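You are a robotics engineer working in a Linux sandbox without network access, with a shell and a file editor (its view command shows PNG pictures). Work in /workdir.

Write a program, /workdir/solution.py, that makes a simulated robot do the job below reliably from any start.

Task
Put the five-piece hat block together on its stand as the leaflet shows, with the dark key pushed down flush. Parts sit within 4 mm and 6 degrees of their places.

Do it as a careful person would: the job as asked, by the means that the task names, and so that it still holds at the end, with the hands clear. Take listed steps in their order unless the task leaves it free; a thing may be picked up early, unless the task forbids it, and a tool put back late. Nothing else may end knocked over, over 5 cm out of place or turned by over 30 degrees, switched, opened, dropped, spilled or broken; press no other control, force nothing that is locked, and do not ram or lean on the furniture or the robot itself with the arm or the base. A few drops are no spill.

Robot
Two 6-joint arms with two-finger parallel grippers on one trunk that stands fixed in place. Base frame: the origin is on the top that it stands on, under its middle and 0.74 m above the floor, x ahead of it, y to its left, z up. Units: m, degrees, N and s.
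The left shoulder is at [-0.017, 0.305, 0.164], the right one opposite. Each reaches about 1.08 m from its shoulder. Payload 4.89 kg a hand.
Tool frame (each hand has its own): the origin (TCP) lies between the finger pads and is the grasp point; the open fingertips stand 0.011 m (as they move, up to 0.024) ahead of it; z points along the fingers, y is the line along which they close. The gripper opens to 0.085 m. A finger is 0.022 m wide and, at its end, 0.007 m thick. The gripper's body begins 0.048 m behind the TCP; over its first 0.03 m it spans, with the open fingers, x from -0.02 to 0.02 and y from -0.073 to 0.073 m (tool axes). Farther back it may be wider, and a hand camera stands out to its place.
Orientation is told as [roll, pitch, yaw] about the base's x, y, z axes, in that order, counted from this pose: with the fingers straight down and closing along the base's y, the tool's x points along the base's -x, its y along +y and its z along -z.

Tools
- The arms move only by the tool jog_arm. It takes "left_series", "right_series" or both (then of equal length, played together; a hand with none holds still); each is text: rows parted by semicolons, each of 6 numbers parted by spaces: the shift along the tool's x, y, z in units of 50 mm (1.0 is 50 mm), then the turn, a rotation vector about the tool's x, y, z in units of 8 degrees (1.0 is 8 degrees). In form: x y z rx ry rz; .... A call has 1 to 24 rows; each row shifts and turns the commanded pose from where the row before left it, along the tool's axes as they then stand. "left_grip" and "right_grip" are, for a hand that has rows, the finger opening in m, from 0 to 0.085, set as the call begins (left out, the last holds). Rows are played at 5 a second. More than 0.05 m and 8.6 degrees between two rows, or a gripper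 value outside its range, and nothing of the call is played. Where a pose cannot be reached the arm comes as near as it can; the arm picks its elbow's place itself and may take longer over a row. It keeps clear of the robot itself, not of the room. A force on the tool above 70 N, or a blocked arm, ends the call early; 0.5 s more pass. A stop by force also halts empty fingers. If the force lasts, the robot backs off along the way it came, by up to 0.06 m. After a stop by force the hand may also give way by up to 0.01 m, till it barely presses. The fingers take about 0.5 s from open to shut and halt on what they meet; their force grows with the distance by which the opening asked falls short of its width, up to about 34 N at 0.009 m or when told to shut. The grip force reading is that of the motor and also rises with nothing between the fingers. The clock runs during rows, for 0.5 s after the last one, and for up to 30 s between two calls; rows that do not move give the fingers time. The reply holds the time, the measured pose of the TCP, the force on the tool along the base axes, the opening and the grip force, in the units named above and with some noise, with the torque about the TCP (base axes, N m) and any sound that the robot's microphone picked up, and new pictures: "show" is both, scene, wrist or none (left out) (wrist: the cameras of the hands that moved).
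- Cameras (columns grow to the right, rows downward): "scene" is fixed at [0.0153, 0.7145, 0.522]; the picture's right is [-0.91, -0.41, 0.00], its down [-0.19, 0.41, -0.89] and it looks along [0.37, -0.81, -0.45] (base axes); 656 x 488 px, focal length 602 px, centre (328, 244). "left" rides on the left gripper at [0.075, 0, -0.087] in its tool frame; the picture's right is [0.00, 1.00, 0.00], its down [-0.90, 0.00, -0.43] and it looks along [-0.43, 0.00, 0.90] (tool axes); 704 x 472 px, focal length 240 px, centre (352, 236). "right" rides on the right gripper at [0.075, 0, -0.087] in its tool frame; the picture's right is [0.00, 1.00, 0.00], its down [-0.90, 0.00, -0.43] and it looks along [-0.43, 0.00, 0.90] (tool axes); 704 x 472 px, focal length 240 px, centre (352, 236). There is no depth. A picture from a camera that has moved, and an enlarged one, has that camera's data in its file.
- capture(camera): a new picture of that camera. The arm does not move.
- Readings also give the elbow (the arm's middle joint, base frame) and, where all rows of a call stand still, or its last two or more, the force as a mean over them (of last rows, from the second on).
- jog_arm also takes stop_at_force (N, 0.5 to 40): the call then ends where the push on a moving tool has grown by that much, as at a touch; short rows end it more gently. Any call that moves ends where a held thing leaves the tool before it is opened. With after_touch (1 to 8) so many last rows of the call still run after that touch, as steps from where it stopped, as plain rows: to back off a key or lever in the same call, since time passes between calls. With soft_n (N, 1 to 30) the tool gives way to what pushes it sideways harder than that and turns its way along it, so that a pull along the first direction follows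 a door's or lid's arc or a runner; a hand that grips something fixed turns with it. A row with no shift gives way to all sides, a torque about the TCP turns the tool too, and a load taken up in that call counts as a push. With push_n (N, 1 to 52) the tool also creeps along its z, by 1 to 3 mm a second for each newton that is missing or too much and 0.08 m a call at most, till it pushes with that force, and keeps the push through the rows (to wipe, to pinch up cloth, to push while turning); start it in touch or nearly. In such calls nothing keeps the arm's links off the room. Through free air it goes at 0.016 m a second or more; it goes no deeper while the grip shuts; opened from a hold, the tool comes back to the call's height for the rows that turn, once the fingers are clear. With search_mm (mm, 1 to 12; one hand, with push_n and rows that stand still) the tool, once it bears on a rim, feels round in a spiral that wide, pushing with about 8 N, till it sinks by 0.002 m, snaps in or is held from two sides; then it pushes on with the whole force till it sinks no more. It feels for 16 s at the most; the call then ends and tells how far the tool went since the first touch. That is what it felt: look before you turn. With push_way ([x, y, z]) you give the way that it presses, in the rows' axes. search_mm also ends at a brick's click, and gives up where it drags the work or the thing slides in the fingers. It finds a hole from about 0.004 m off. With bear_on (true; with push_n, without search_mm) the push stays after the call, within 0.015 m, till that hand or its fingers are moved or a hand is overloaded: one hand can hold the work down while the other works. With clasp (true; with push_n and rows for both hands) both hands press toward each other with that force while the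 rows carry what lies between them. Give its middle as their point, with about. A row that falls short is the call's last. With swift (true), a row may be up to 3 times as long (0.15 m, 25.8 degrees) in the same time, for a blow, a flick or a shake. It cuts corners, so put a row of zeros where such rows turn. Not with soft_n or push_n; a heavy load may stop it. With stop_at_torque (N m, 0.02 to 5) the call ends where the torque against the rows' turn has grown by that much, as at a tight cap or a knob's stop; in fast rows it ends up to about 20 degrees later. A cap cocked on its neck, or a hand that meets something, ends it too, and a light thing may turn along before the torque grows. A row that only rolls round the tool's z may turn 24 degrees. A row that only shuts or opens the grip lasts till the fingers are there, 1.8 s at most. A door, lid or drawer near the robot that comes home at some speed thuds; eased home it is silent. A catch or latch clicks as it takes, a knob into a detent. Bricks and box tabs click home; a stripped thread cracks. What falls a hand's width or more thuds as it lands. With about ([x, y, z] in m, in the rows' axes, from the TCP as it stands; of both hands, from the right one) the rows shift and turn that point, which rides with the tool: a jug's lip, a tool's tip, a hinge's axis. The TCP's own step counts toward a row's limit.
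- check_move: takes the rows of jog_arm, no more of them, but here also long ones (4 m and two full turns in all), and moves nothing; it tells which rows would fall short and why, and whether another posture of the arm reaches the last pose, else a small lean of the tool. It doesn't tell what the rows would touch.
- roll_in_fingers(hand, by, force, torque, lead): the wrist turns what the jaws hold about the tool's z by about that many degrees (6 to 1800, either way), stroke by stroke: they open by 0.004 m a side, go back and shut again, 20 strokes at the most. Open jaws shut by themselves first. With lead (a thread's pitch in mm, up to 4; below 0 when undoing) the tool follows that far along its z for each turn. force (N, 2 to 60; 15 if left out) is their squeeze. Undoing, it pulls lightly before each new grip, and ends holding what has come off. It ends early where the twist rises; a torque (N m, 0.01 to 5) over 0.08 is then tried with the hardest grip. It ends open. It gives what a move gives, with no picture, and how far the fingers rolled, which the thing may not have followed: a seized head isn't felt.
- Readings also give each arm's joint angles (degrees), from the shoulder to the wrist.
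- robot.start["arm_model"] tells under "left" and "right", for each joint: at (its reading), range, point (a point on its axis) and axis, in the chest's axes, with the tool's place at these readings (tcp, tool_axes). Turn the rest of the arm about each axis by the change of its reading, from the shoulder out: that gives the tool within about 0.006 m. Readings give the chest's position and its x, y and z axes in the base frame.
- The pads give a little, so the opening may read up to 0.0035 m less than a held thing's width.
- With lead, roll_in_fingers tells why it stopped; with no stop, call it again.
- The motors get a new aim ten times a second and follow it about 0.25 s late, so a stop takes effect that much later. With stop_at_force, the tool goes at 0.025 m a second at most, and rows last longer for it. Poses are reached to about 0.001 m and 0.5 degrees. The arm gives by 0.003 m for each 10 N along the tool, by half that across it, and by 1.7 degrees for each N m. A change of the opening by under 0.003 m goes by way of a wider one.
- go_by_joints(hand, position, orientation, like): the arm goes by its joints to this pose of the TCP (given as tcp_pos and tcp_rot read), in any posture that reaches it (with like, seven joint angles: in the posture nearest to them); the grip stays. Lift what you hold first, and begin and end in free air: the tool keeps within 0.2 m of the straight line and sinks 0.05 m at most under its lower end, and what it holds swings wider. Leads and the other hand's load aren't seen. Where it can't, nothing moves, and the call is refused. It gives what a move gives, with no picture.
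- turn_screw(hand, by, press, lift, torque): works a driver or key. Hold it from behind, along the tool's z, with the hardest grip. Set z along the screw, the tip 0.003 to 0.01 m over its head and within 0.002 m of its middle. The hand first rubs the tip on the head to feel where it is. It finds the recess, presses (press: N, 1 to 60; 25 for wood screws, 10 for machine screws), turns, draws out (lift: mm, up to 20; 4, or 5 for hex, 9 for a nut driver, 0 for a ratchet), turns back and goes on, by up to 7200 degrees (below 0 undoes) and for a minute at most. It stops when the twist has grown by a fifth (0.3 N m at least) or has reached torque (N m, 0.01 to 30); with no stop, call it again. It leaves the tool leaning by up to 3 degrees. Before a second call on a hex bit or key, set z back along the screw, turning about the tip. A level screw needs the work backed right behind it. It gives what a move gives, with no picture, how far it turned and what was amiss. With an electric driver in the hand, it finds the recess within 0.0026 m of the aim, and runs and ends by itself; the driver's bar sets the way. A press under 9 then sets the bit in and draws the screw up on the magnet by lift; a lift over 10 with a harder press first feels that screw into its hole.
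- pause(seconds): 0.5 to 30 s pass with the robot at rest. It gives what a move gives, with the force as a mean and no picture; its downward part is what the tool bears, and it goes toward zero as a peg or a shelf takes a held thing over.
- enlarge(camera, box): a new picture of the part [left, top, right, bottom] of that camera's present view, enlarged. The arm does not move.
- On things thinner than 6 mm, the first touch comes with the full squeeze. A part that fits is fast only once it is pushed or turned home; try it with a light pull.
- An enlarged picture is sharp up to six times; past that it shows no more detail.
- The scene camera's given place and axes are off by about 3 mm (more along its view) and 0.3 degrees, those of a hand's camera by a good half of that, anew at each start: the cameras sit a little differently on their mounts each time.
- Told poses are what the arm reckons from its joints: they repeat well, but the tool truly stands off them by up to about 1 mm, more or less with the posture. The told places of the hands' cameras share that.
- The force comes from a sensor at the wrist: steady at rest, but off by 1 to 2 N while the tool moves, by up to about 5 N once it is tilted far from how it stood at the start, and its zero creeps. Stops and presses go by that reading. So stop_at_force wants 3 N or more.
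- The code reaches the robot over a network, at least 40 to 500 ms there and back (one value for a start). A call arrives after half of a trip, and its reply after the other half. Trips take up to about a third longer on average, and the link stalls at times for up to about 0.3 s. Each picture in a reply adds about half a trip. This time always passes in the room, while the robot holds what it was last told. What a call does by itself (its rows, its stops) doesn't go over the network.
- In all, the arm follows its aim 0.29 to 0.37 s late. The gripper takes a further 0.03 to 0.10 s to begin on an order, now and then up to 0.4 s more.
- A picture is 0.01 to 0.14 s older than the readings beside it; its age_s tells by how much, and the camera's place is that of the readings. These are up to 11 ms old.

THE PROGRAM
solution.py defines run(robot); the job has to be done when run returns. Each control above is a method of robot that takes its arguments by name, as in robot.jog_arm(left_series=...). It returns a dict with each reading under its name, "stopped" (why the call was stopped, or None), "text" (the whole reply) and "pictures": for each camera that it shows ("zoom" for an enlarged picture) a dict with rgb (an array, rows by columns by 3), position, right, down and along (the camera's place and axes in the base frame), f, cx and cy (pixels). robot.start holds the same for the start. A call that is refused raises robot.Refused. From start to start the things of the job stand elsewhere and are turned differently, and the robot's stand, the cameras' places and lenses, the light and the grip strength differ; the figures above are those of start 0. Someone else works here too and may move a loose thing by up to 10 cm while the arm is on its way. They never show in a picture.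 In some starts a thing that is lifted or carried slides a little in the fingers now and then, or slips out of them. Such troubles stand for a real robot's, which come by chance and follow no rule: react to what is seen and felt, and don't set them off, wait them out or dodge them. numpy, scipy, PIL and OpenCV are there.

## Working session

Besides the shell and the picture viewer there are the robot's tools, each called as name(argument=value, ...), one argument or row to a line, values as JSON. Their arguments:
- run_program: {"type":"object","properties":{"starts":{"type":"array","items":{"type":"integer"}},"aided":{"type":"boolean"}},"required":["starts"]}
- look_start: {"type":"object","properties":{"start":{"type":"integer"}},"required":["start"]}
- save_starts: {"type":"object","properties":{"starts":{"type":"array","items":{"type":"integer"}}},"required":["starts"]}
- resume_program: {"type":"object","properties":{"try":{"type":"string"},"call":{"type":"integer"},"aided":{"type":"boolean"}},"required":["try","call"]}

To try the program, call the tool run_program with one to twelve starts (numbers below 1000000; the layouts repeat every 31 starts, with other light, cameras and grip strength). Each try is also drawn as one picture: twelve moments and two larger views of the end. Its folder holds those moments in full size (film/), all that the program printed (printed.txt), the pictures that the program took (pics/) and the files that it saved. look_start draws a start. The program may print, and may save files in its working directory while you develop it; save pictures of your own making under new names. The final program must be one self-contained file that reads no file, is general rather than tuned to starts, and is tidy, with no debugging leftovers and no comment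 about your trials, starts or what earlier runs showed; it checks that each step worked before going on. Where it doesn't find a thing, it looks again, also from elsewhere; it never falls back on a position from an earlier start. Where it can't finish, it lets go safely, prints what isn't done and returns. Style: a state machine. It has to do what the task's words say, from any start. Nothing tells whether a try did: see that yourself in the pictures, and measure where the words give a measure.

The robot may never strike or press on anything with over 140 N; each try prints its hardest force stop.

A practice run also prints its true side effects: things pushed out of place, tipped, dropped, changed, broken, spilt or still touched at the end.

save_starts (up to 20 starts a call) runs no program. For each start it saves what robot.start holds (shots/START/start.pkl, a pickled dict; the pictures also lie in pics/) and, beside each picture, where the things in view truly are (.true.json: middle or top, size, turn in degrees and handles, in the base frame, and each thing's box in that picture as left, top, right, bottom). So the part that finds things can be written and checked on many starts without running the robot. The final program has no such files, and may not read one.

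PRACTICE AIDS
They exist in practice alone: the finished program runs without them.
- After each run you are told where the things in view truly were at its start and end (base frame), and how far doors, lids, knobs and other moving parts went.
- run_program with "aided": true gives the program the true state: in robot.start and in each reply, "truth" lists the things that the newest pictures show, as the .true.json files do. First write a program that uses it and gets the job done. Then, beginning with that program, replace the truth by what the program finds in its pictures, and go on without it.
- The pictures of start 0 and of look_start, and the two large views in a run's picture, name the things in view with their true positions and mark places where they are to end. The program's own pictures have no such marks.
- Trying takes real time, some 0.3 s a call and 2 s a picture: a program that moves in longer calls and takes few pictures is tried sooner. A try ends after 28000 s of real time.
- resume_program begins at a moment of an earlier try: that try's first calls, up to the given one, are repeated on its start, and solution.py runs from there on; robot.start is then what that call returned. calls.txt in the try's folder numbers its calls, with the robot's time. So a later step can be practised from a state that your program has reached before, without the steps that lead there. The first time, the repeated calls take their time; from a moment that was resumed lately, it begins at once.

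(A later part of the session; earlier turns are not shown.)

```bash
cd /workdir && cat src/a_head.py src/b_shapes.py src/d_view.py
```

```text
"""Assembles the five-piece hat block on its stand.

The leaflet's order is: brass peg, oval collar, two short pieces, two long pieces, dark key.
Things are found by fitting edge models to the hand cameras' pictures, every motion is checked
against a model of both arms and of the table, and the job itself is the state machine in Job.
Lengths are in metres and angles in degrees, unless a line says otherwise. Poses are 4x4 matrices.
"""
import itertools
from contextlib import contextmanager
from dataclasses import dataclass

import cv2
import numpy as np
from scipy.linalg import block_diag
from scipy.spatial import ConvexHull
from scipy.spatial.distance import cdist
from scipy.spatial.transform import Rotation

MM = 0.001
UP = np.array([0.0, 0.0, 1.0])
HANDS = ("left", "right")


# ---------------------------------------------------------------------------------------------
# Poses
# ---------------------------------------------------------------------------------------------

def pose_of(place=(0, 0, 0), axes=None):
    pose = np.eye(4)
    pose[:3, 3] = place
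    if axes is not None:
        pose[:3, :3] = axes
    return pose


def shift(x=0.0, y=0.0, z=0.0):
    return pose_of((x, y, z))


def turn(order, *angles):
    return pose_of(axes=Rotation.from_euler(order, np.squeeze(angles), degrees=True).as_matrix())


def inverse(pose):
    return pose_of(-pose[:3, :3].T @ pose[:3, 3], pose[:3, :3].T)


def apply(pose, points):
    return np.asarray(points) @ pose[:3, :3].T + pose[:3, 3]


def unit(vectors):
    return vectors / (np.linalg.norm(vectors, axis=-1, keepdims=True) + 1e-12)


def dot(a, b):
    return (a * b).sum(-1)


def nudged(pose, twist, pivot):
    """The pose shifted by twist[:3] and turned about the pivot by twist[3:] (radians)."""
    axes = cv2.Rodrigues(np.asarray(twist[3:], float))[0]
    return pose_of(pivot + twist[:3] - axes @ pivot, axes) @ pose


def twist_between(start, end, point=(0, 0, 0)):
    """The shift of a point of the frame, and the frame's turn (radians), from start to end."""
    spin = Rotation.from_matrix(end[:3, :3] @ start[:3, :3].T).as_rotvec()
    return np.r_[apply(end, point) - apply(start, point), spin]


def gap(start, end, point=(0, 0, 0)):
    """Distance and angle between two poses."""
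    twist = twist_between(start, end, point)
    return np.linalg.norm(twist[:3]), np.degrees(np.linalg.norm(twist[3:]))


def straight(start, end, steps):
    """Poses on the straight way from start (left out) to end."""
    twist = twist_between(start, end)
    return [nudged(start, twist * k / steps, start[:3, 3]) for k in range(1, steps + 1)]


def tilt_of(pose):
    return np.degrees(np.arccos(np.clip(pose[2, 2], -1, 1)))


def heading_of(pose):
    return np.degrees(np.arctan2(pose[1, 0], pose[0, 0]))


FINGERS_DOWN = turn("y", 180)


# ---------------------------------------------------------------------------------------------
# Shapes
# ---------------------------------------------------------------------------------------------

def sphere_directions(count):
    height = 1 - (2 * np.arange(count) + 1) / count
    angle = np.arange(count) * np.pi * (3 - 5 ** 0.5)
    radius = np.sqrt(1 - height ** 2)
    return np.stack([radius * np.cos(angle), radius * np.sin(angle), height], 1)


class Solid:
    """A convex body, as the planes that bound it."""

    def __init__(self, corners_mm):
        corners = np.reshape(corners_mm, (-1, 3)) * MM
        hull = ConvexHull(corners)
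        faces = unit(np.unique(np.round(hull.equations[:, :3], 3), axis=0))
        self.normals = np.vstack([faces, sphere_directions(60)]).astype(np.float32)
        self.offsets = (corners @ self.normals.T).max(0).astype(np.float32)
        self.faces = len(faces)
        self.centre = (corners.min(0) + corners.max(0)) / 2
        self.radius = np.linalg.norm(corners - self.centre, axis=1).max()

    def distance(self, points):
        return (points.astype(np.float32) @ self.normals.T - self.offsets).max(1)

    def hides(self, points, eye):
        """Which of the points have the body between them and the eye."""
        rays = unit(eye - points)
        offset = self.centre - points
        along = dot(offset, rays).clip(0)
        hidden = np.linalg.norm(offset - rays * along[:, None], axis=1) < self.radius
        if hidden.any():
            normals = self.normals[:self.faces].T
            room = self.offsets[:self.faces] - 0.4 * MM - points[hidden] @ normals
            rate = rays[hidden] @ normals
            reach = room / np.where(np.abs(rate) < 1e-9, 1e-9, rate)
            enter = np.where(rate < -1e-9, reach, 0).max(1)
            hidden[hidden] = enter < np.where(rate >= -1e-9, reach, np.inf).min(1)
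        return hidden


class Shape:
    """A body skinned over a stack of anticlockwise rings (mm), with points along its edges.

    rests: the turns that lay it on a side on which it can lie; twins: the turns that leave it
    looking the same.
    """

    def __init__(self, name, rings, solids, rests=(), twins=(), spacing=2.5, hides_itself=False):
        rings = np.array(rings, float) * MM
        self.name, self.spacing, self.hides_itself = name, spacing * MM, hides_itself
        self.solids = [Solid(corners) for corners in solids]
        self.rests, self.twins = [np.eye(4), *rests], [np.eye(4), *twins]
        corners = rings.reshape(-1, 3)
        self.corners = corners[ConvexHull(corners).vertices]
        self.centre = (corners.min(0) + corners.max(0)) / 2
        self.radius = np.linalg.norm(corners - self.centre, axis=1).max()
        self.height = corners[:, 2].max()

        beside = np.roll(rings, -1, 1)
        faces = unit(np.cross(beside[1:] - rings[:-1], rings[1:] - beside[:-1]))
        lid = np.broadcast_to(UP, faces[:1].shape)
        below, above = (faces[-1:], faces[:1]) if np.allclose(rings[0], rings[-1]) else (-lid, lid)
        skin = np.concatenate([below, faces, above])
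        start, end, first, second = (np.vstack([a.reshape(-1, 3), b.reshape(-1, 3)]) for a, b in (
            (rings, rings[:-1]), (beside, rings[1:]), (skin[1:], np.roll(faces, 1, 1)), (skin[:-1], faces)))
        length = np.linalg.norm(end - start, axis=1) * (dot(first, second) < 0.99999)
        total = np.cumsum(length)
        marks = np.arange(spacing * MM / 2, total[-1], spacing * MM)
        edge = np.searchsorted(total, marks)
        self.tangents = unit(end - start)[edge]
        self.points = end[edge] - self.tangents * (total[edge] - marks)[:, None]
        self.first, self.second = first[edge], second[edge]
        self.sharp = dot(self.first, self.second) < np.cos(np.radians(32))
        self.convex = dot(np.cross(self.first, self.second), self.tangents) > 0
        # Edges that run close together look like one, so each counts for less.
        parallel = np.abs(self.tangents @ self.tangents.T) > 0.9
        close = (cdist(self.points, self.points) < 4.5 * MM) & parallel & self.sharp
        self.showing = np.where(self.sharp, 1 / (close.sum(1) * spacing / 9).clip(1), self.convex * 1.0)
        grid = np.mgrid[tuple(slice(a, b, 0.008) for a, b in zip(corners.min(0), corners.max(0)))].reshape(3, -1).T
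        depth = np.min([solid.distance(grid) for solid in self.solids], 0)
        surface = np.vstack([self.points, grid[(depth < 1e-4) & (depth > -0.008)]])
        self.skin = surface[np.unique(np.round(surface / 0.018), axis=0, return_index=True)[1]]

    def edges_seen_from(self, eye):
        """Indices of the edge points that show as outline or crease from the eye."""
        rays = eye - self.points
        first, second = dot(self.first, rays) > 0, dot(self.second, rays) > 0
        seen = np.flatnonzero((self.convex & (first != second)) | (self.sharp & first & second))
        for solid in self.solids if self.hides_itself else ():
            seen = seen[~solid.hides(self.points[seen], eye)]
        return seen


def oval(a, b, z, count=48):
    angle = np.arange(count) * 2 * np.pi / count
    return np.stack([a * np.cos(angle), b * np.sin(angle), np.full(count, z)], 1)


def oblong(a, b, z):
    return np.array([(a, -b, z), (a, b, z), (-a, b, z), (-a, -b, z)], float)


# The crown is an oval of 94 by 80 mm half-axes that narrows upward: (height in mm, scale).
CROWN = ((0, 0.982), (1.6, 1), (28, 0.997), (50, 0.986), (70, 0.968), (85.8, 0.934), (96.8, 0.885),
         (103.9, 0.82), (108.3, 0.73), (110, 0.61))
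HALF_TURN = turn("z", 180)


def make_short():
    rings = []
    for z, scale in CROWN:
        arc = [(94 * np.sqrt(scale ** 2 - (y / 80) ** 2), y, z) for y in np.linspace(-21.5, 21.5, 5)]
        rings.append([*arc, (32, 21.5, z), (32, -21.5, z)])
    return Shape("short piece", rings, [rings], rests=[turn("x", 90), turn("x", -90), turn("y", -90), turn("y", 87)])


def make_long():
    def ring(z, scale, count):
        angle = np.linspace(-1, 1, count) * np.arccos(22 / (80 * scale))
        return [(-94 * scale * np.sin(a), 80 * scale * np.cos(a), z) for a in angle]

    rings = [ring(z, scale, 21) + [(-7, 22, z), (-7, 28, z), (7, 28, z), (7, 22, z)] for z, scale in CROWN]
    solid = [ring(*CROWN[k], 9) for k in (0, 3, 5, 7, 9)]
    return Shape("long piece", rings, [solid], rests=[turn("x", 90), turn("x", -88)])


def make_key():
    def ring(z, inset, rib):
        a, b, c = 31.5 - inset, 21.5 - inset, 27 - inset
        half = [(a, -b), (a, b), (rib, b), (rib, c), (-rib, c), (-rib, b)]
        return [(side * x, side * y, z) for side in (1, -1) for x, y in half]

    rings = np.array([ring(0, 3, 6), ring(8, 0, 6), ring(109.3, 0, 6), ring(110, 0.6, 5.4)])
    return Shape("key", rings, [rings[:, [0, 1, 6, 7]], rings[:, [3, 4, 9, 10]]], twins=[HALF_TURN], hides_itself=True,
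                 rests=[turn("y", 90), turn("x", 90)])


def make_peg():
    rings = [oval(r, r, z, 20) for r, z in ((6.5, 0), (8, 1.5), (8, 46.5), (6.5, 48))]
    return Shape("peg", rings, [rings], rests=[turn("y", 90), turn("y", 62)],
                 twins=[shift(z=0.048) @ turn("x", 180)], spacing=1.5)


def make_collar():
    section = ((0, 0), (12, 0), (12, 22), (10, 24), (2, 24), (0, 22), (0, 0))
    rings = np.array([oval(95 + d, 81 + d, z) for d, z in section])
    solids = [rings[:, np.arange(k, k + 4) % 48] for k in range(0, 48, 3)]
    return Shape("collar", rings, solids, twins=[HALF_TURN], spacing=4)


def make_stand():
    steps = ((34, 0), (34, 18), (29, 24), (0, 24), (0, 28), (-2, 30))
    rings = np.array([oval(94 + d, 80 + d, z) for d, z in steps] + [oval(8.5, 8.5, 30), oval(8.5, 8.5, 29.9)])
    return Shape("stand", rings, [rings[:3, ::2], rings[3:6, ::2]], twins=[HALF_TURN], spacing=4, hides_itself=True)


def make_leaflet():
    rings = [[(x + 3, -210, z), (x + 3, 210, z), (x, 210, z), (x, -210, z)] for x, z in ((-95, 2), (57, 264))]
    return Shape("leaflet", rings, [np.vstack([*rings, oblong(97, 210, 0)])], spacing=8)


def make_board(name, a, b, *fittings):
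    rings = [oblong(a, b, 0), oblong(a, b, 8), oblong(a - 8, b - 8, 8), oblong(a - 8, b - 8, 7.7)]
    return Shape(name, rings, [rings[:2], *fittings], twins=[HALF_TURN], spacing=10)


SHORT, LONG, KEY, PEG = make_short(), make_long(), make_key(), make_peg()
COLLAR, STAND, LEAFLET = make_collar(), make_stand(), make_leaflet()
PIECE_BOARD = make_board("piece board", 145, 140)
COLLAR_BOARD = make_board("collar board", 135, 120, [oblong(15, 15, 8), oblong(15, 15, 20)])
BOARDS = (PIECE_BOARD, COLLAR_BOARD)
FLAT_ON_TABLE = (LEAFLET, STAND, *BOARDS)
PLATEAU, RIM, HOLE_FLOOR, BOARD = 0.030, 0.024, 0.006, 0.008


@dataclass(eq=False)
class Part:
    shape: Shape
    pose: np.ndarray = None
    seat: np.ndarray = None     # its pose on the stand, once it has been put there
    last_seen: "Part" = None    # as it was when it went missing

    @property
    def centre(self):
        return apply(self.pose, self.shape.centre)

    @property
    def lowest(self):
        return apply(self.pose, self.shape.corners)[:, 2].min()

    def lose(self):
        self.last_seen, self.pose, self.seat = Part(self.shape, self.pose), None, None

    def like(self, other, distance, angle):
        """Whether another part of this shape stands in about the same way at about the same place."""
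        if np.linalg.norm(self.centre - other.centre) > distance:
            return False
        if self.shape is PEG:
            return abs(self.pose[:3, 2] @ other.pose[:3, 2]) > np.cos(np.radians(angle))
        return min(gap(self.pose @ twin, other.pose)[1] for twin in self.shape.twins) < angle

    def distance(self, points, radii=0.0, within=0.05):
        """The least distance of some balls from the part, or `within` if none is nearer."""
        local, radii = apply(inverse(self.pose), points), np.broadcast_to(radii, len(points))
        near = np.linalg.norm(local - self.shape.centre, axis=1) - radii < self.shape.radius + within
        local, radii, least = local[near], radii[near], within
        for solid in self.shape.solids:
            near = np.linalg.norm(local - solid.centre, axis=1) - radii < solid.radius + least
            if near.any():
                least = min(least, (solid.distance(local[near]) - radii[near]).min())
        return least

    def hides(self, points, eye):
        back = inverse(self.pose)
        local, eye = apply(back, points), apply(back, eye)
        hidden = np.zeros(len(points), bool)
        for solid in self.shape.solids:
            hidden |= solid.hides(local, eye)
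        return hidden



# ---------------------------------------------------------------------------------------------
# Pictures
# ---------------------------------------------------------------------------------------------

class View:
    """One picture, with its camera's pose and the robot's own depth in it.

    mount: how the camera of that hand is known to sit off its told place.
    """

    def __init__(self, picture, robot_balls, hand, mount):
        axes = np.array([picture["right"], picture["down"], picture["along"]]).T
        self.hand, self.pose = hand, pose_of(picture["position"], Rotation.from_matrix(axes).as_matrix()) @ mount
        self.error = np.zeros(6)    # of the pose, along the camera's axes, as the last fit had it
        self.focal, self.middle = picture["f"], np.array([picture["cx"], picture["cy"]]) - 0.5
        self.rgb = np.ascontiguousarray(picture["rgb"])
        self.size = np.array(self.rgb.shape[1::-1])

        # Brass stands out by its yellowness. Edges are kept as doubled angles, so that both senses are one.
        smooth = cv2.GaussianBlur(self.rgb.astype(np.float32), (0, 0), 0.7 + self.focal / 3000)
        self.yellow = (smooth[..., 1] - smooth[..., 2]) / (smooth[..., 1] + 20)
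        layers = np.dstack([np.sqrt(smooth + 4), 8 * self.yellow])
        across, down = cv2.Sobel(layers, -1, 1, 0, scale=1 / 8), cv2.Sobel(layers, -1, 0, 1, scale=1 / 8)
        self.edges = np.dstack([(across ** 2 - down ** 2).mean(2), (2 * across * down).mean(2)])
        self.edges /= max(0.15, 2.2 * np.median(np.linalg.norm(self.edges, axis=2)) ** 0.5) ** 2

        pixels = np.stack(np.meshgrid(*(np.arange(0, n, 4) + 1.5 for n in self.size)), -1)
        rays = unit(np.dstack([(pixels - self.middle) / self.focal, np.ones(pixels.shape[:2])])).astype(np.float32)
        self.robot_depth = np.full(pixels.shape[:2], np.inf, np.float32)
        for centre, radius in zip(apply(inverse(self.pose), robot_balls[:, :3]), robot_balls[:, 3] + 1.5 * MM):
            if centre[2] > 0 and centre @ centre > radius ** 2:
                covered = rays @ centre.astype(np.float32) > np.sqrt(centre @ centre - radius ** 2)
                self.robot_depth[covered] = np.minimum(self.robot_depth[covered], np.linalg.norm(centre) - radius)

    @property
    def eye(self):
        return self.pose[:3, 3]

    def project(self, points):
        local = apply(inverse(self.pose), points)
        return self.middle + self.focal * local[..., :2] / local[..., 2:].clip(1e-3)

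    def shows(self, points):
        """Which of the points are in the picture and not behind the robot."""
        pixels = self.project(points)
        cells = pixels.clip(0, self.size - 1).astype(int) // 4
        inside = ((pixels > 3) & (pixels < self.size - 4)).all(-1)
        return inside & (self.robot_depth[cells[..., 1], cells[..., 0]] > np.linalg.norm(points - self.eye, axis=-1))

    def ridges(self):
        """The edge field thinned to lines and saturated."""
        power = np.linalg.norm(self.edges, axis=2)
        angle = np.arctan2(self.edges[..., 1], self.edges[..., 0]) / 2
        u, v = np.meshgrid(*(np.arange(n, dtype=np.float32) for n in self.size))
        sides = [sample(power, u + k * np.cos(angle), v + k * np.sin(angle)) for k in (1, -1)]
        return self.edges * ((power >= np.maximum(*sides)) * power / (power ** 2 + 2))[..., None]


def sample(image, u, v):
    return cv2.remap(image, u.astype(np.float32, copy=False), v.astype(np.float32, copy=False), cv2.INTER_LINEAR)
```

```bash
cd /workdir && cat src/e_find.py
```

```text
# ---------------------------------------------------------------------------------------------
# Finding and measuring things
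# ---------------------------------------------------------------------------------------------

# How far a thing may be from where it is thought to be: mm along x, y, z and degrees about them.
FREE, KNOWN, SEATED = (20, 20, 10, 10, 10, 20), (4, 4, 1, 0.5, 0.5, 3), (2, 2, 0.5, 0.3, 0.3, 2)
FLAT, STILL = (20, 20, 0.1, 0.03, 0.03, 20), (4, 4, 0.1, 0.03, 0.03, 1)
IN_FINGERS = (1.2, 0.6, 3, 1.5, 2, 0.8)
# The same for a hand's camera: by how it sits on its mount, and by the arm's posture.
MOUNT, POSTURE = (1.5, 1.5, 2, 0.17, 0.17, 0.17), (0.8, 0.8, 0.8, 0.11, 0.11, 0.11)
# How far across an edge (mm) a fit looks for it, step by step.
CLOSE_REACHES = (4, 3, 2, 1.5, 1, 0.7, 0.5)
WIDE_REACHES = (8, 6, *CLOSE_REACHES)


def visible_edges(part, view, others):
    """Indices of the part's edge points that nothing hides in the view."""
    seen = part.shape.edges_seen_from(apply(inverse(part.pose), view.eye))
    seen = seen[view.shows(apply(part.pose, part.shape.points[seen]))]
    for other in others:
        if other is not part and other.pose is not None and len(seen):
            seen = seen[~other.hides(apply(part.pose, part.shape.points[seen]), view.eye)]
    return seen


def match_edges(part, seen, view, camera, reach):
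    """For edge points of the part, the best picture edge across each within about the reach.

    Returns the points, the direction in space in which each is measured, how far the picture edge
    lies that way, the size of a pixel there, a weight from 0 to 1, and how squarely each is seen.
    """
    points = apply(part.pose, part.shape.points[seen])
    local = apply(inverse(camera), points)
    tangents = part.shape.tangents[seen] @ (camera[:3, :3].T @ part.pose[:3, :3]).T
    plane = np.cross(local, tangents)
    facing = np.linalg.norm(plane, axis=1) / np.linalg.norm(local, axis=1)
    normals = unit(plane[:, :2])
    pixel = local[:, 2] / view.focal * np.linalg.norm(unit(plane)[:, :2], axis=1) + 1e-9
    spread = np.hypot(reach / pixel, 0.5).clip(0, 20)[:, None]
    steps = np.arange(-1, 1.001, 1 / np.ceil(4 * np.median(spread) + 3)) * (2 * np.median(spread) + 1.5)
    u, v = (view.middle + view.focal * local[:, :2] / local[:, 2:]).T[..., None] + normals.T[..., None] * steps
    field = sample(view.edges, u, v)
    across, down = normals.T[..., None]
    power = field[..., 0] * (across ** 2 - down ** 2) + field[..., 1] * 2 * across * down
    aligned = (power / (np.linalg.norm(field, axis=2) + 1e-6)).clip(0)[:, 1:-1]
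    before, here, after = power[:, :-2], power[:, 1:-1], power[:, 2:]
    summit = ((after - before) / (2 * (2 * here - before - after) + 1e-6)).clip(-0.5, 0.5)
    offsets = steps[1:-1] + (steps[1] - steps[0]) * summit
    strength = ((here >= before) & (here > after)) * here.clip(0) / (here.clip(0) + 1)
    weights = strength * aligned ** 2 * np.exp(-0.5 * (offsets / spread) ** 2)
    best = np.arange(len(seen)), weights.argmax(1)
    directions = unit(plane) @ camera[:3, :3].T * np.sign(dot(plane[:, :2], normals))[:, None]
    return points, directions, offsets[best] * pixel, pixel, weights[best], facing


def leeway(spread, frame=np.eye(4)):
    """Twists, as columns, that each go as far along or about one axis of the frame as the spread says."""
    return np.kron(np.eye(2), frame[:3, :3]) * np.repeat([MM, np.radians(1)], 3) * spread


def camera_doubt(views):
    """The covariance of the views' poses: each is off by itself, and those of one hand share their mount's error."""
    own = block_diag(*(leeway(POSTURE) for _ in views))
    shared = np.block([[leeway(MOUNT, view.pose) * (view.hand == hand) for hand in HANDS] for view in views])
    return own @ own.T + shared @ shared.T


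def fit(freedom, views, others=(), reaches=WIDE_REACHES, riders=()):
    """Move parts till their edges lie on those of the pictures; the cameras may give a little too.

    freedom maps each part to how far it may be off: (x, y, z in mm, turns about x, y, z), along
    the base's axes or along those given after it. The riders move as one with the last part.
    Returns for each part the share of its edges in view that the pictures confirm, and how many
    metres of edge are in view.
    """
    parts, starts = list(freedom), [part.pose for part in freedom]
    bodies = [*enumerate(parts), *((len(parts) - 1, rider) for rider in riders)]
    doubts = [leeway(*given) @ leeway(*given).T for given in freedom.values()]
    prior = np.linalg.inv(block_diag(*doubts, camera_doubt(views)))
    cameras, seen = [view.pose for view in views], {}
    for step, reach in enumerate(reaches):
        back = [twist_between(part.pose, start, part.shape.centre) for part, start in zip(parts, starts)]
        back += [twist_between(camera, view.pose) for camera, view in zip(cameras, views)]
        matrix, pull = prior.copy(), prior @ np.concatenate(back)
        found = np.zeros((len(parts), 2))
        pivots = [part.centre for part in parts]
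        for (i, part), (k, view) in itertools.product(bodies, enumerate(views)):
            if step % 3 == 0:
                seen[part, k] = visible_edges(part, view, {*parts, *others})
            edges = seen[part, k]
            if len(edges) < 4:
                continue
            points, directions, offsets, pixel, weights, facing = match_edges(part, edges, view, cameras[k], reach * MM)
            lengths = part.shape.spacing * part.shape.showing[edges] * facing * np.minimum(1, 1.5 * MM / pixel)
            found[i] += lengths @ weights, lengths.sum()
            weights = weights * lengths / 0.008 / ((0.4 * pixel) ** 2 + (0.3 * MM) ** 2 + (0.3 * reach * MM) ** 2)
            rows = np.c_[directions, np.cross(points - pivots[i], directions),
                         -directions, np.cross(directions, points - view.eye)]
            slots = np.r_[6 * i + np.arange(6), 6 * (len(parts) + k) + np.arange(6)]
            matrix[np.ix_(slots, slots)] += rows.T @ (rows * weights[:, None])
            pull[slots] += rows.T @ (weights * offsets)
        twists = np.linalg.solve(matrix, pull).reshape(-1, 6)
        for i, part in bodies:
            part.pose = nudged(part.pose, twists[i], pivots[i])
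        cameras = [nudged(camera, twist, camera[:3, 3]) for camera, twist in zip(cameras, twists[len(parts):])]
    for view, camera in zip(views, cameras):
        view.error = twist_between(np.eye(4), inverse(view.pose) @ camera)
    return {part: (shown / (length + 0.02), length) for part, (shown, length) in zip(parts, found)}


def hanging(tool):
    """The frame at the TCP whose y axis is that of the fingers and whose z axis points down."""
    across = unit(np.cross(tool[:3, 1], -UP))
    return pose_of(tool[:3, 3], np.stack([across, tool[:3, 1], np.cross(across, tool[:3, 1])], 1))


def slid_pose(part, tool, view, others):
    """The pose of a held part: as before, unless the view clearly shows that it has slid."""
    frame, others, ranked = hanging(tool), [other for other in others if other is not part], []
    for x, z, angle in itertools.product((0, -8, 8), (0, 10, 20), (0, -12, 12)):
        start = frame @ shift(x * MM, 0, z * MM) @ turn("y", angle) @ inverse(frame) @ part.pose
        trial = Part(part.shape, start)
        share, _ = fit({trial: (IN_FINGERS, frame)}, [view], others, (6, 5, 4, 3, 2, 1.5, 1, 0.7))[trial]
        distance, angle = gap(part.pose, trial.pose, apply(inverse(part.pose), tool[:3, 3]))
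        ranked.append((share - 2 * distance - 0.002 * angle - 0.06 * bool(ranked), trial.pose if ranked else start))
    return max(ranked, key=lambda entry: entry[0])[1]


def colour_of(part, views, others):
    """The redness and the yellowness of what the pictures show where the part should be."""
    inner = apply(part.pose, part.shape.centre + 0.5 * (part.shape.skin - part.shape.centre))
    colours = [np.full((1, 3), 128)]
    for view in views:
        points = inner[view.shows(inner)]
        for other in others:
            points = points[~other.hides(points, view.eye)]
        pixels = view.project(points).round().astype(int)
        colours.append(view.rgb[pixels[:, 1], pixels[:, 0]])
    red, green, blue = np.vstack(colours).T
    return np.median((red - green) / (red - blue + 1).clip(1)), np.median((green - blue) / (green + 20))


class Search:
    """Looks for a shape anywhere in a region, in every way that it can stand or lie."""

    # For each round: the tolerance, the edge points tried, the poses kept and the variants made of each.
    ROUNDS = ((0.008, 40, 3000, 4), (0.008, 100, 1500, 6), (0.005, 100, 800, 8),
              (0.005, 120, 400, 10), (0.003, 140, 300, 10), (0.003, 140, 300, 0))

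    def __init__(self, views, known):
        self.views, self.known, self.random = views, known, np.random.default_rng(0)
        self.ridges, self.masks, self.maps = [], [], {}
        for view in views:
            mask = cv2.resize(np.uint8(np.isinf(view.robot_depth)), view.size, interpolation=cv2.INTER_NEAREST)
            ridges = view.ridges()
            for part in known:
                corners = apply(inverse(view.pose) @ part.pose, part.shape.corners)
                if part.shape.height > 0.04 and corners[:, 2].min() > 0.01:
                    pixels = view.project(apply(part.pose, part.shape.corners))
                    outline = cv2.convexHull(np.int32(pixels.clip(-5000, 5000)))
                    cv2.fillConvexPoly(mask, outline, 0)
                    cv2.polylines(mask, [outline], True, 0, 2)
                seen = visible_edges(part, view, ())
                along = part.shape.tangents[seen, None] * part.shape.spacing * np.array([[-0.6], [0.6]])
                strokes = view.project(apply(part.pose, part.shape.points[seen, None] + along))
                claimed = cv2.polylines(np.zeros_like(mask), np.int32(strokes.round()), False, 1, 4)
                ridges[claimed > 0] *= 0.2
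            self.ridges.append(ridges * mask[..., None])
            self.masks.append(mask.astype(np.float32))

    def blurred(self, k, tolerance):
        if (k, tolerance) not in self.maps:
            view = self.views[k]
            sigma = max(0.8, tolerance * view.focal / (1.1 * view.eye[2]))
            field = cv2.GaussianBlur(self.ridges[k], (0, 0), sigma) * sigma * 2.5
            field /= np.linalg.norm(field, axis=2, keepdims=True).clip(0.8)
            self.maps[k, tolerance] = np.dstack([field * self.masks[k][..., None], self.masks[k]]).astype(np.float32)
        return self.maps[k, tolerance]

    def support(self, shape, turns, places, tolerance, count):
        """For each pose, the share of the shape's edges that have picture edges near them."""
        marks = (np.arange(count) + self.random.random(count)) / count * shape.showing.sum()
        some = np.searchsorted(np.cumsum(shape.showing), marks)
        points, tangents = np.float32(shape.points[some]), np.float32(shape.tangents[some])
        first, second = np.float32(shape.first[some]), np.float32(shape.second[some])
        found, shown = np.zeros((2, len(places)))
        for k, view in enumerate(self.views):
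            within = np.flatnonzero(view.shows(places + turns @ shape.centre) | (shape.radius > 0.1))
            for batch in np.array_split(within, len(within) // 500 + 1) if len(within) else ():
                eyes = np.float32(np.einsum("nij,ni->nj", turns[batch], view.eye - places[batch]))
                front, back = eyes @ first.T > dot(first, points), eyes @ second.T > dot(second, points)
                seen = (shape.convex[some] & (front != back)) | (shape.sharp[some] & front & back)
                axes = np.float32(view.pose[:3, :3].T @ turns[batch]).transpose(1, 0, 2)
                x, y, z = axes @ points.T + np.float32(apply(inverse(view.pose), places[batch])).T[..., None]
                dx, dy, dz = axes @ tangents.T
                z = 1 / z.clip(0.02)
                x, y = x * z, y * z
                dx, dy = dx - x * dz, dy - y * dz
                middle, focal = np.float32(view.middle), float(view.focal)
                field = sample(self.blurred(k, tolerance), x * focal + middle[0], y * focal + middle[1])
                along = (field[..., 0] * (dy * dy - dx * dx) - 2 * field[..., 1] * dx * dy) / (dx * dx + dy * dy + 1e-9)
                worth = np.minimum(1, (view.focal * z[:, 0] / 600) ** 2) / seen.sum(1).clip(4)
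                found[batch] += (along * seen).sum(1) * worth
                shown[batch] += (field[..., 2] * seen).sum(1) * worth
        return found / (shown + 1)

    def brass(self, turns, places, tolerance):
        """For each pose of the peg, how much its axis shows the colour of brass."""
        points = places[:, None] + turns[:, None, :, 2] * np.linspace(0.1, 0.9, 5)[:, None] * PEG.height
        found, shown = np.zeros((2, len(places)))
        for view, mask in zip(self.views, self.masks):
            sigma = 0.4 * tolerance * view.focal / view.eye[2]
            brass = cv2.GaussianBlur((view.yellow * 4 - 1.4).clip(0, 1) * mask, (0, 0), sigma)
            for batch in np.array_split(np.arange(len(places)), len(places) // 20000 + 1):
                pixels = view.project(points[batch])
                found[batch] += sample(brass, pixels[..., 0], pixels[..., 1]).mean(1)
                shown[batch] += sample(mask, pixels[..., 0], pixels[..., 1]).mean(1)
        return found / (shown + 1)

    def grid(self, shape, low, high):
        """The turns and places of the shape at rest all over the region."""
        step = float(np.clip(shape.radius / 3.5, 0.008, 0.018))
        spots = np.mgrid[low[0]:high[0]:step, low[1]:high[1]:step].reshape(2, -1).T
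        ground = np.full(len(spots), BOARD / 2)
        for thing in self.known:
            covered = thing.shape.solids[0].distance(apply(inverse(thing.pose), np.c_[spots, ground])) < 0
            if thing.shape is STAND and shape not in FLAT_ON_TABLE:
                ground[covered] = PLATEAU
            elif thing.shape is LEAFLET and not covered.all():
                spots, ground = spots[~covered], ground[~covered]
        turns, places = [], []
        for rest in shape.rests:
            corners = apply(rest, shape.corners - shape.centre)
            twinned = any(np.allclose((rest @ twin @ rest.T)[:3, :3], HALF_TURN[:3, :3]) for twin in shape.twins)
            for heading in np.arange(0, 180 if twinned else 360, 360 if shape is PEG and rest[2, 2] > 0.9 else 20):
                axes = (turn("z", heading) @ rest)[:3, :3]
                turns.append(np.broadcast_to(axes, (len(spots), 3, 3)))
                places.append(np.c_[spots, ground - corners[:, 2].min()] - axes @ shape.centre)
        return np.concatenate(turns), np.concatenate(places)

    def candidates(self, shape, low, high, wanted):
        """The best few poses, bred from the grid: each round keeps the best of every patch and varies them."""
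        turns, places = self.grid(shape, low, high)
        for tolerance, count, keep, brood in self.ROUNDS:
            poses = turns, places, tolerance
            score = self.brass(*poses) if shape is PEG else self.support(shape, *poses, count)
            centres = places + turns @ shape.centre
            order = np.argsort(-score)[:20 * keep]
            cells = np.round(centres[order, :2] / 0.03) @ (1, 1000)
            sort = np.argsort(cells, kind="stable")
            rank = np.empty(len(order))
            rank[sort] = np.arange(len(order)) - np.searchsorted(cells[sort], cells[sort])
            order = order[rank < keep / 25][:keep]
            turns, centres = turns[order], centres[order]
            if brood:
                wobble = self.random.normal(size=(brood, len(order), 6)) * (np.arange(brood) > 0)[:, None, None]
                wobble = wobble.reshape(-1, 6) * tolerance * (0.6, 0.6, 0.3, 0.3, 0.3, 0.7)
                wobble[:, 3:] /= shape.radius
                turns = Rotation.from_rotvec(wobble[:, 3:]).as_matrix() @ np.tile(turns, (brood, 1, 1))
                centres = np.tile(centres, (brood, 1)) + wobble[:, :3]
            places = centres - turns @ shape.centre
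        best = []
        for axes, place in zip(turns, places):
            part = Part(shape, pose_of(place, axes))
            if len(best) < wanted and not any(part.like(other, 0.015, 25) for other in best):
                best.append(part)
        return best

    def best(self, shape, low, high, guesses=()):
        """The pose at which the shape is seen most surely, and how surely, from 0 to 1."""
        found, most = None, 0.0
        for part in [*self.candidates(shape, low, high, 8), *(Part(shape, pose) for pose in guesses)]:
            if shape in FLAT_ON_TABLE:
                part.pose = pose_of(part.pose[:3, 3] * (1, 1, 0)) @ turn("z", heading_of(part.pose))
            share, length = fit({part: (FLAT if shape in FLAT_ON_TABLE else FREE,)}, self.views, self.known)[part]
            merit = share * length / (length + 6 * shape.radius)
            if merit > most and self.plausible(part):
                found, most = part.pose, merit
        return found, most

    def plausible(self, part):
        """Whether it has the right colour, rests on something and is not inside another thing."""
        skin = apply(part.pose, part.shape.skin)
        nearest = min((other.distance(skin) for other in self.known), default=1)
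        red, yellow = colour_of(part, self.views, self.known)
        coloured = {PEG: yellow > 0.36, KEY: red - yellow > 0.2, SHORT: red - yellow < 0.22, LONG: red - yellow < 0.22}
        rests = nearest > -0.009 and part.lowest > -0.008 and min(nearest, part.lowest) < 0.012
        return rests and coloured.get(part.shape, True)
```

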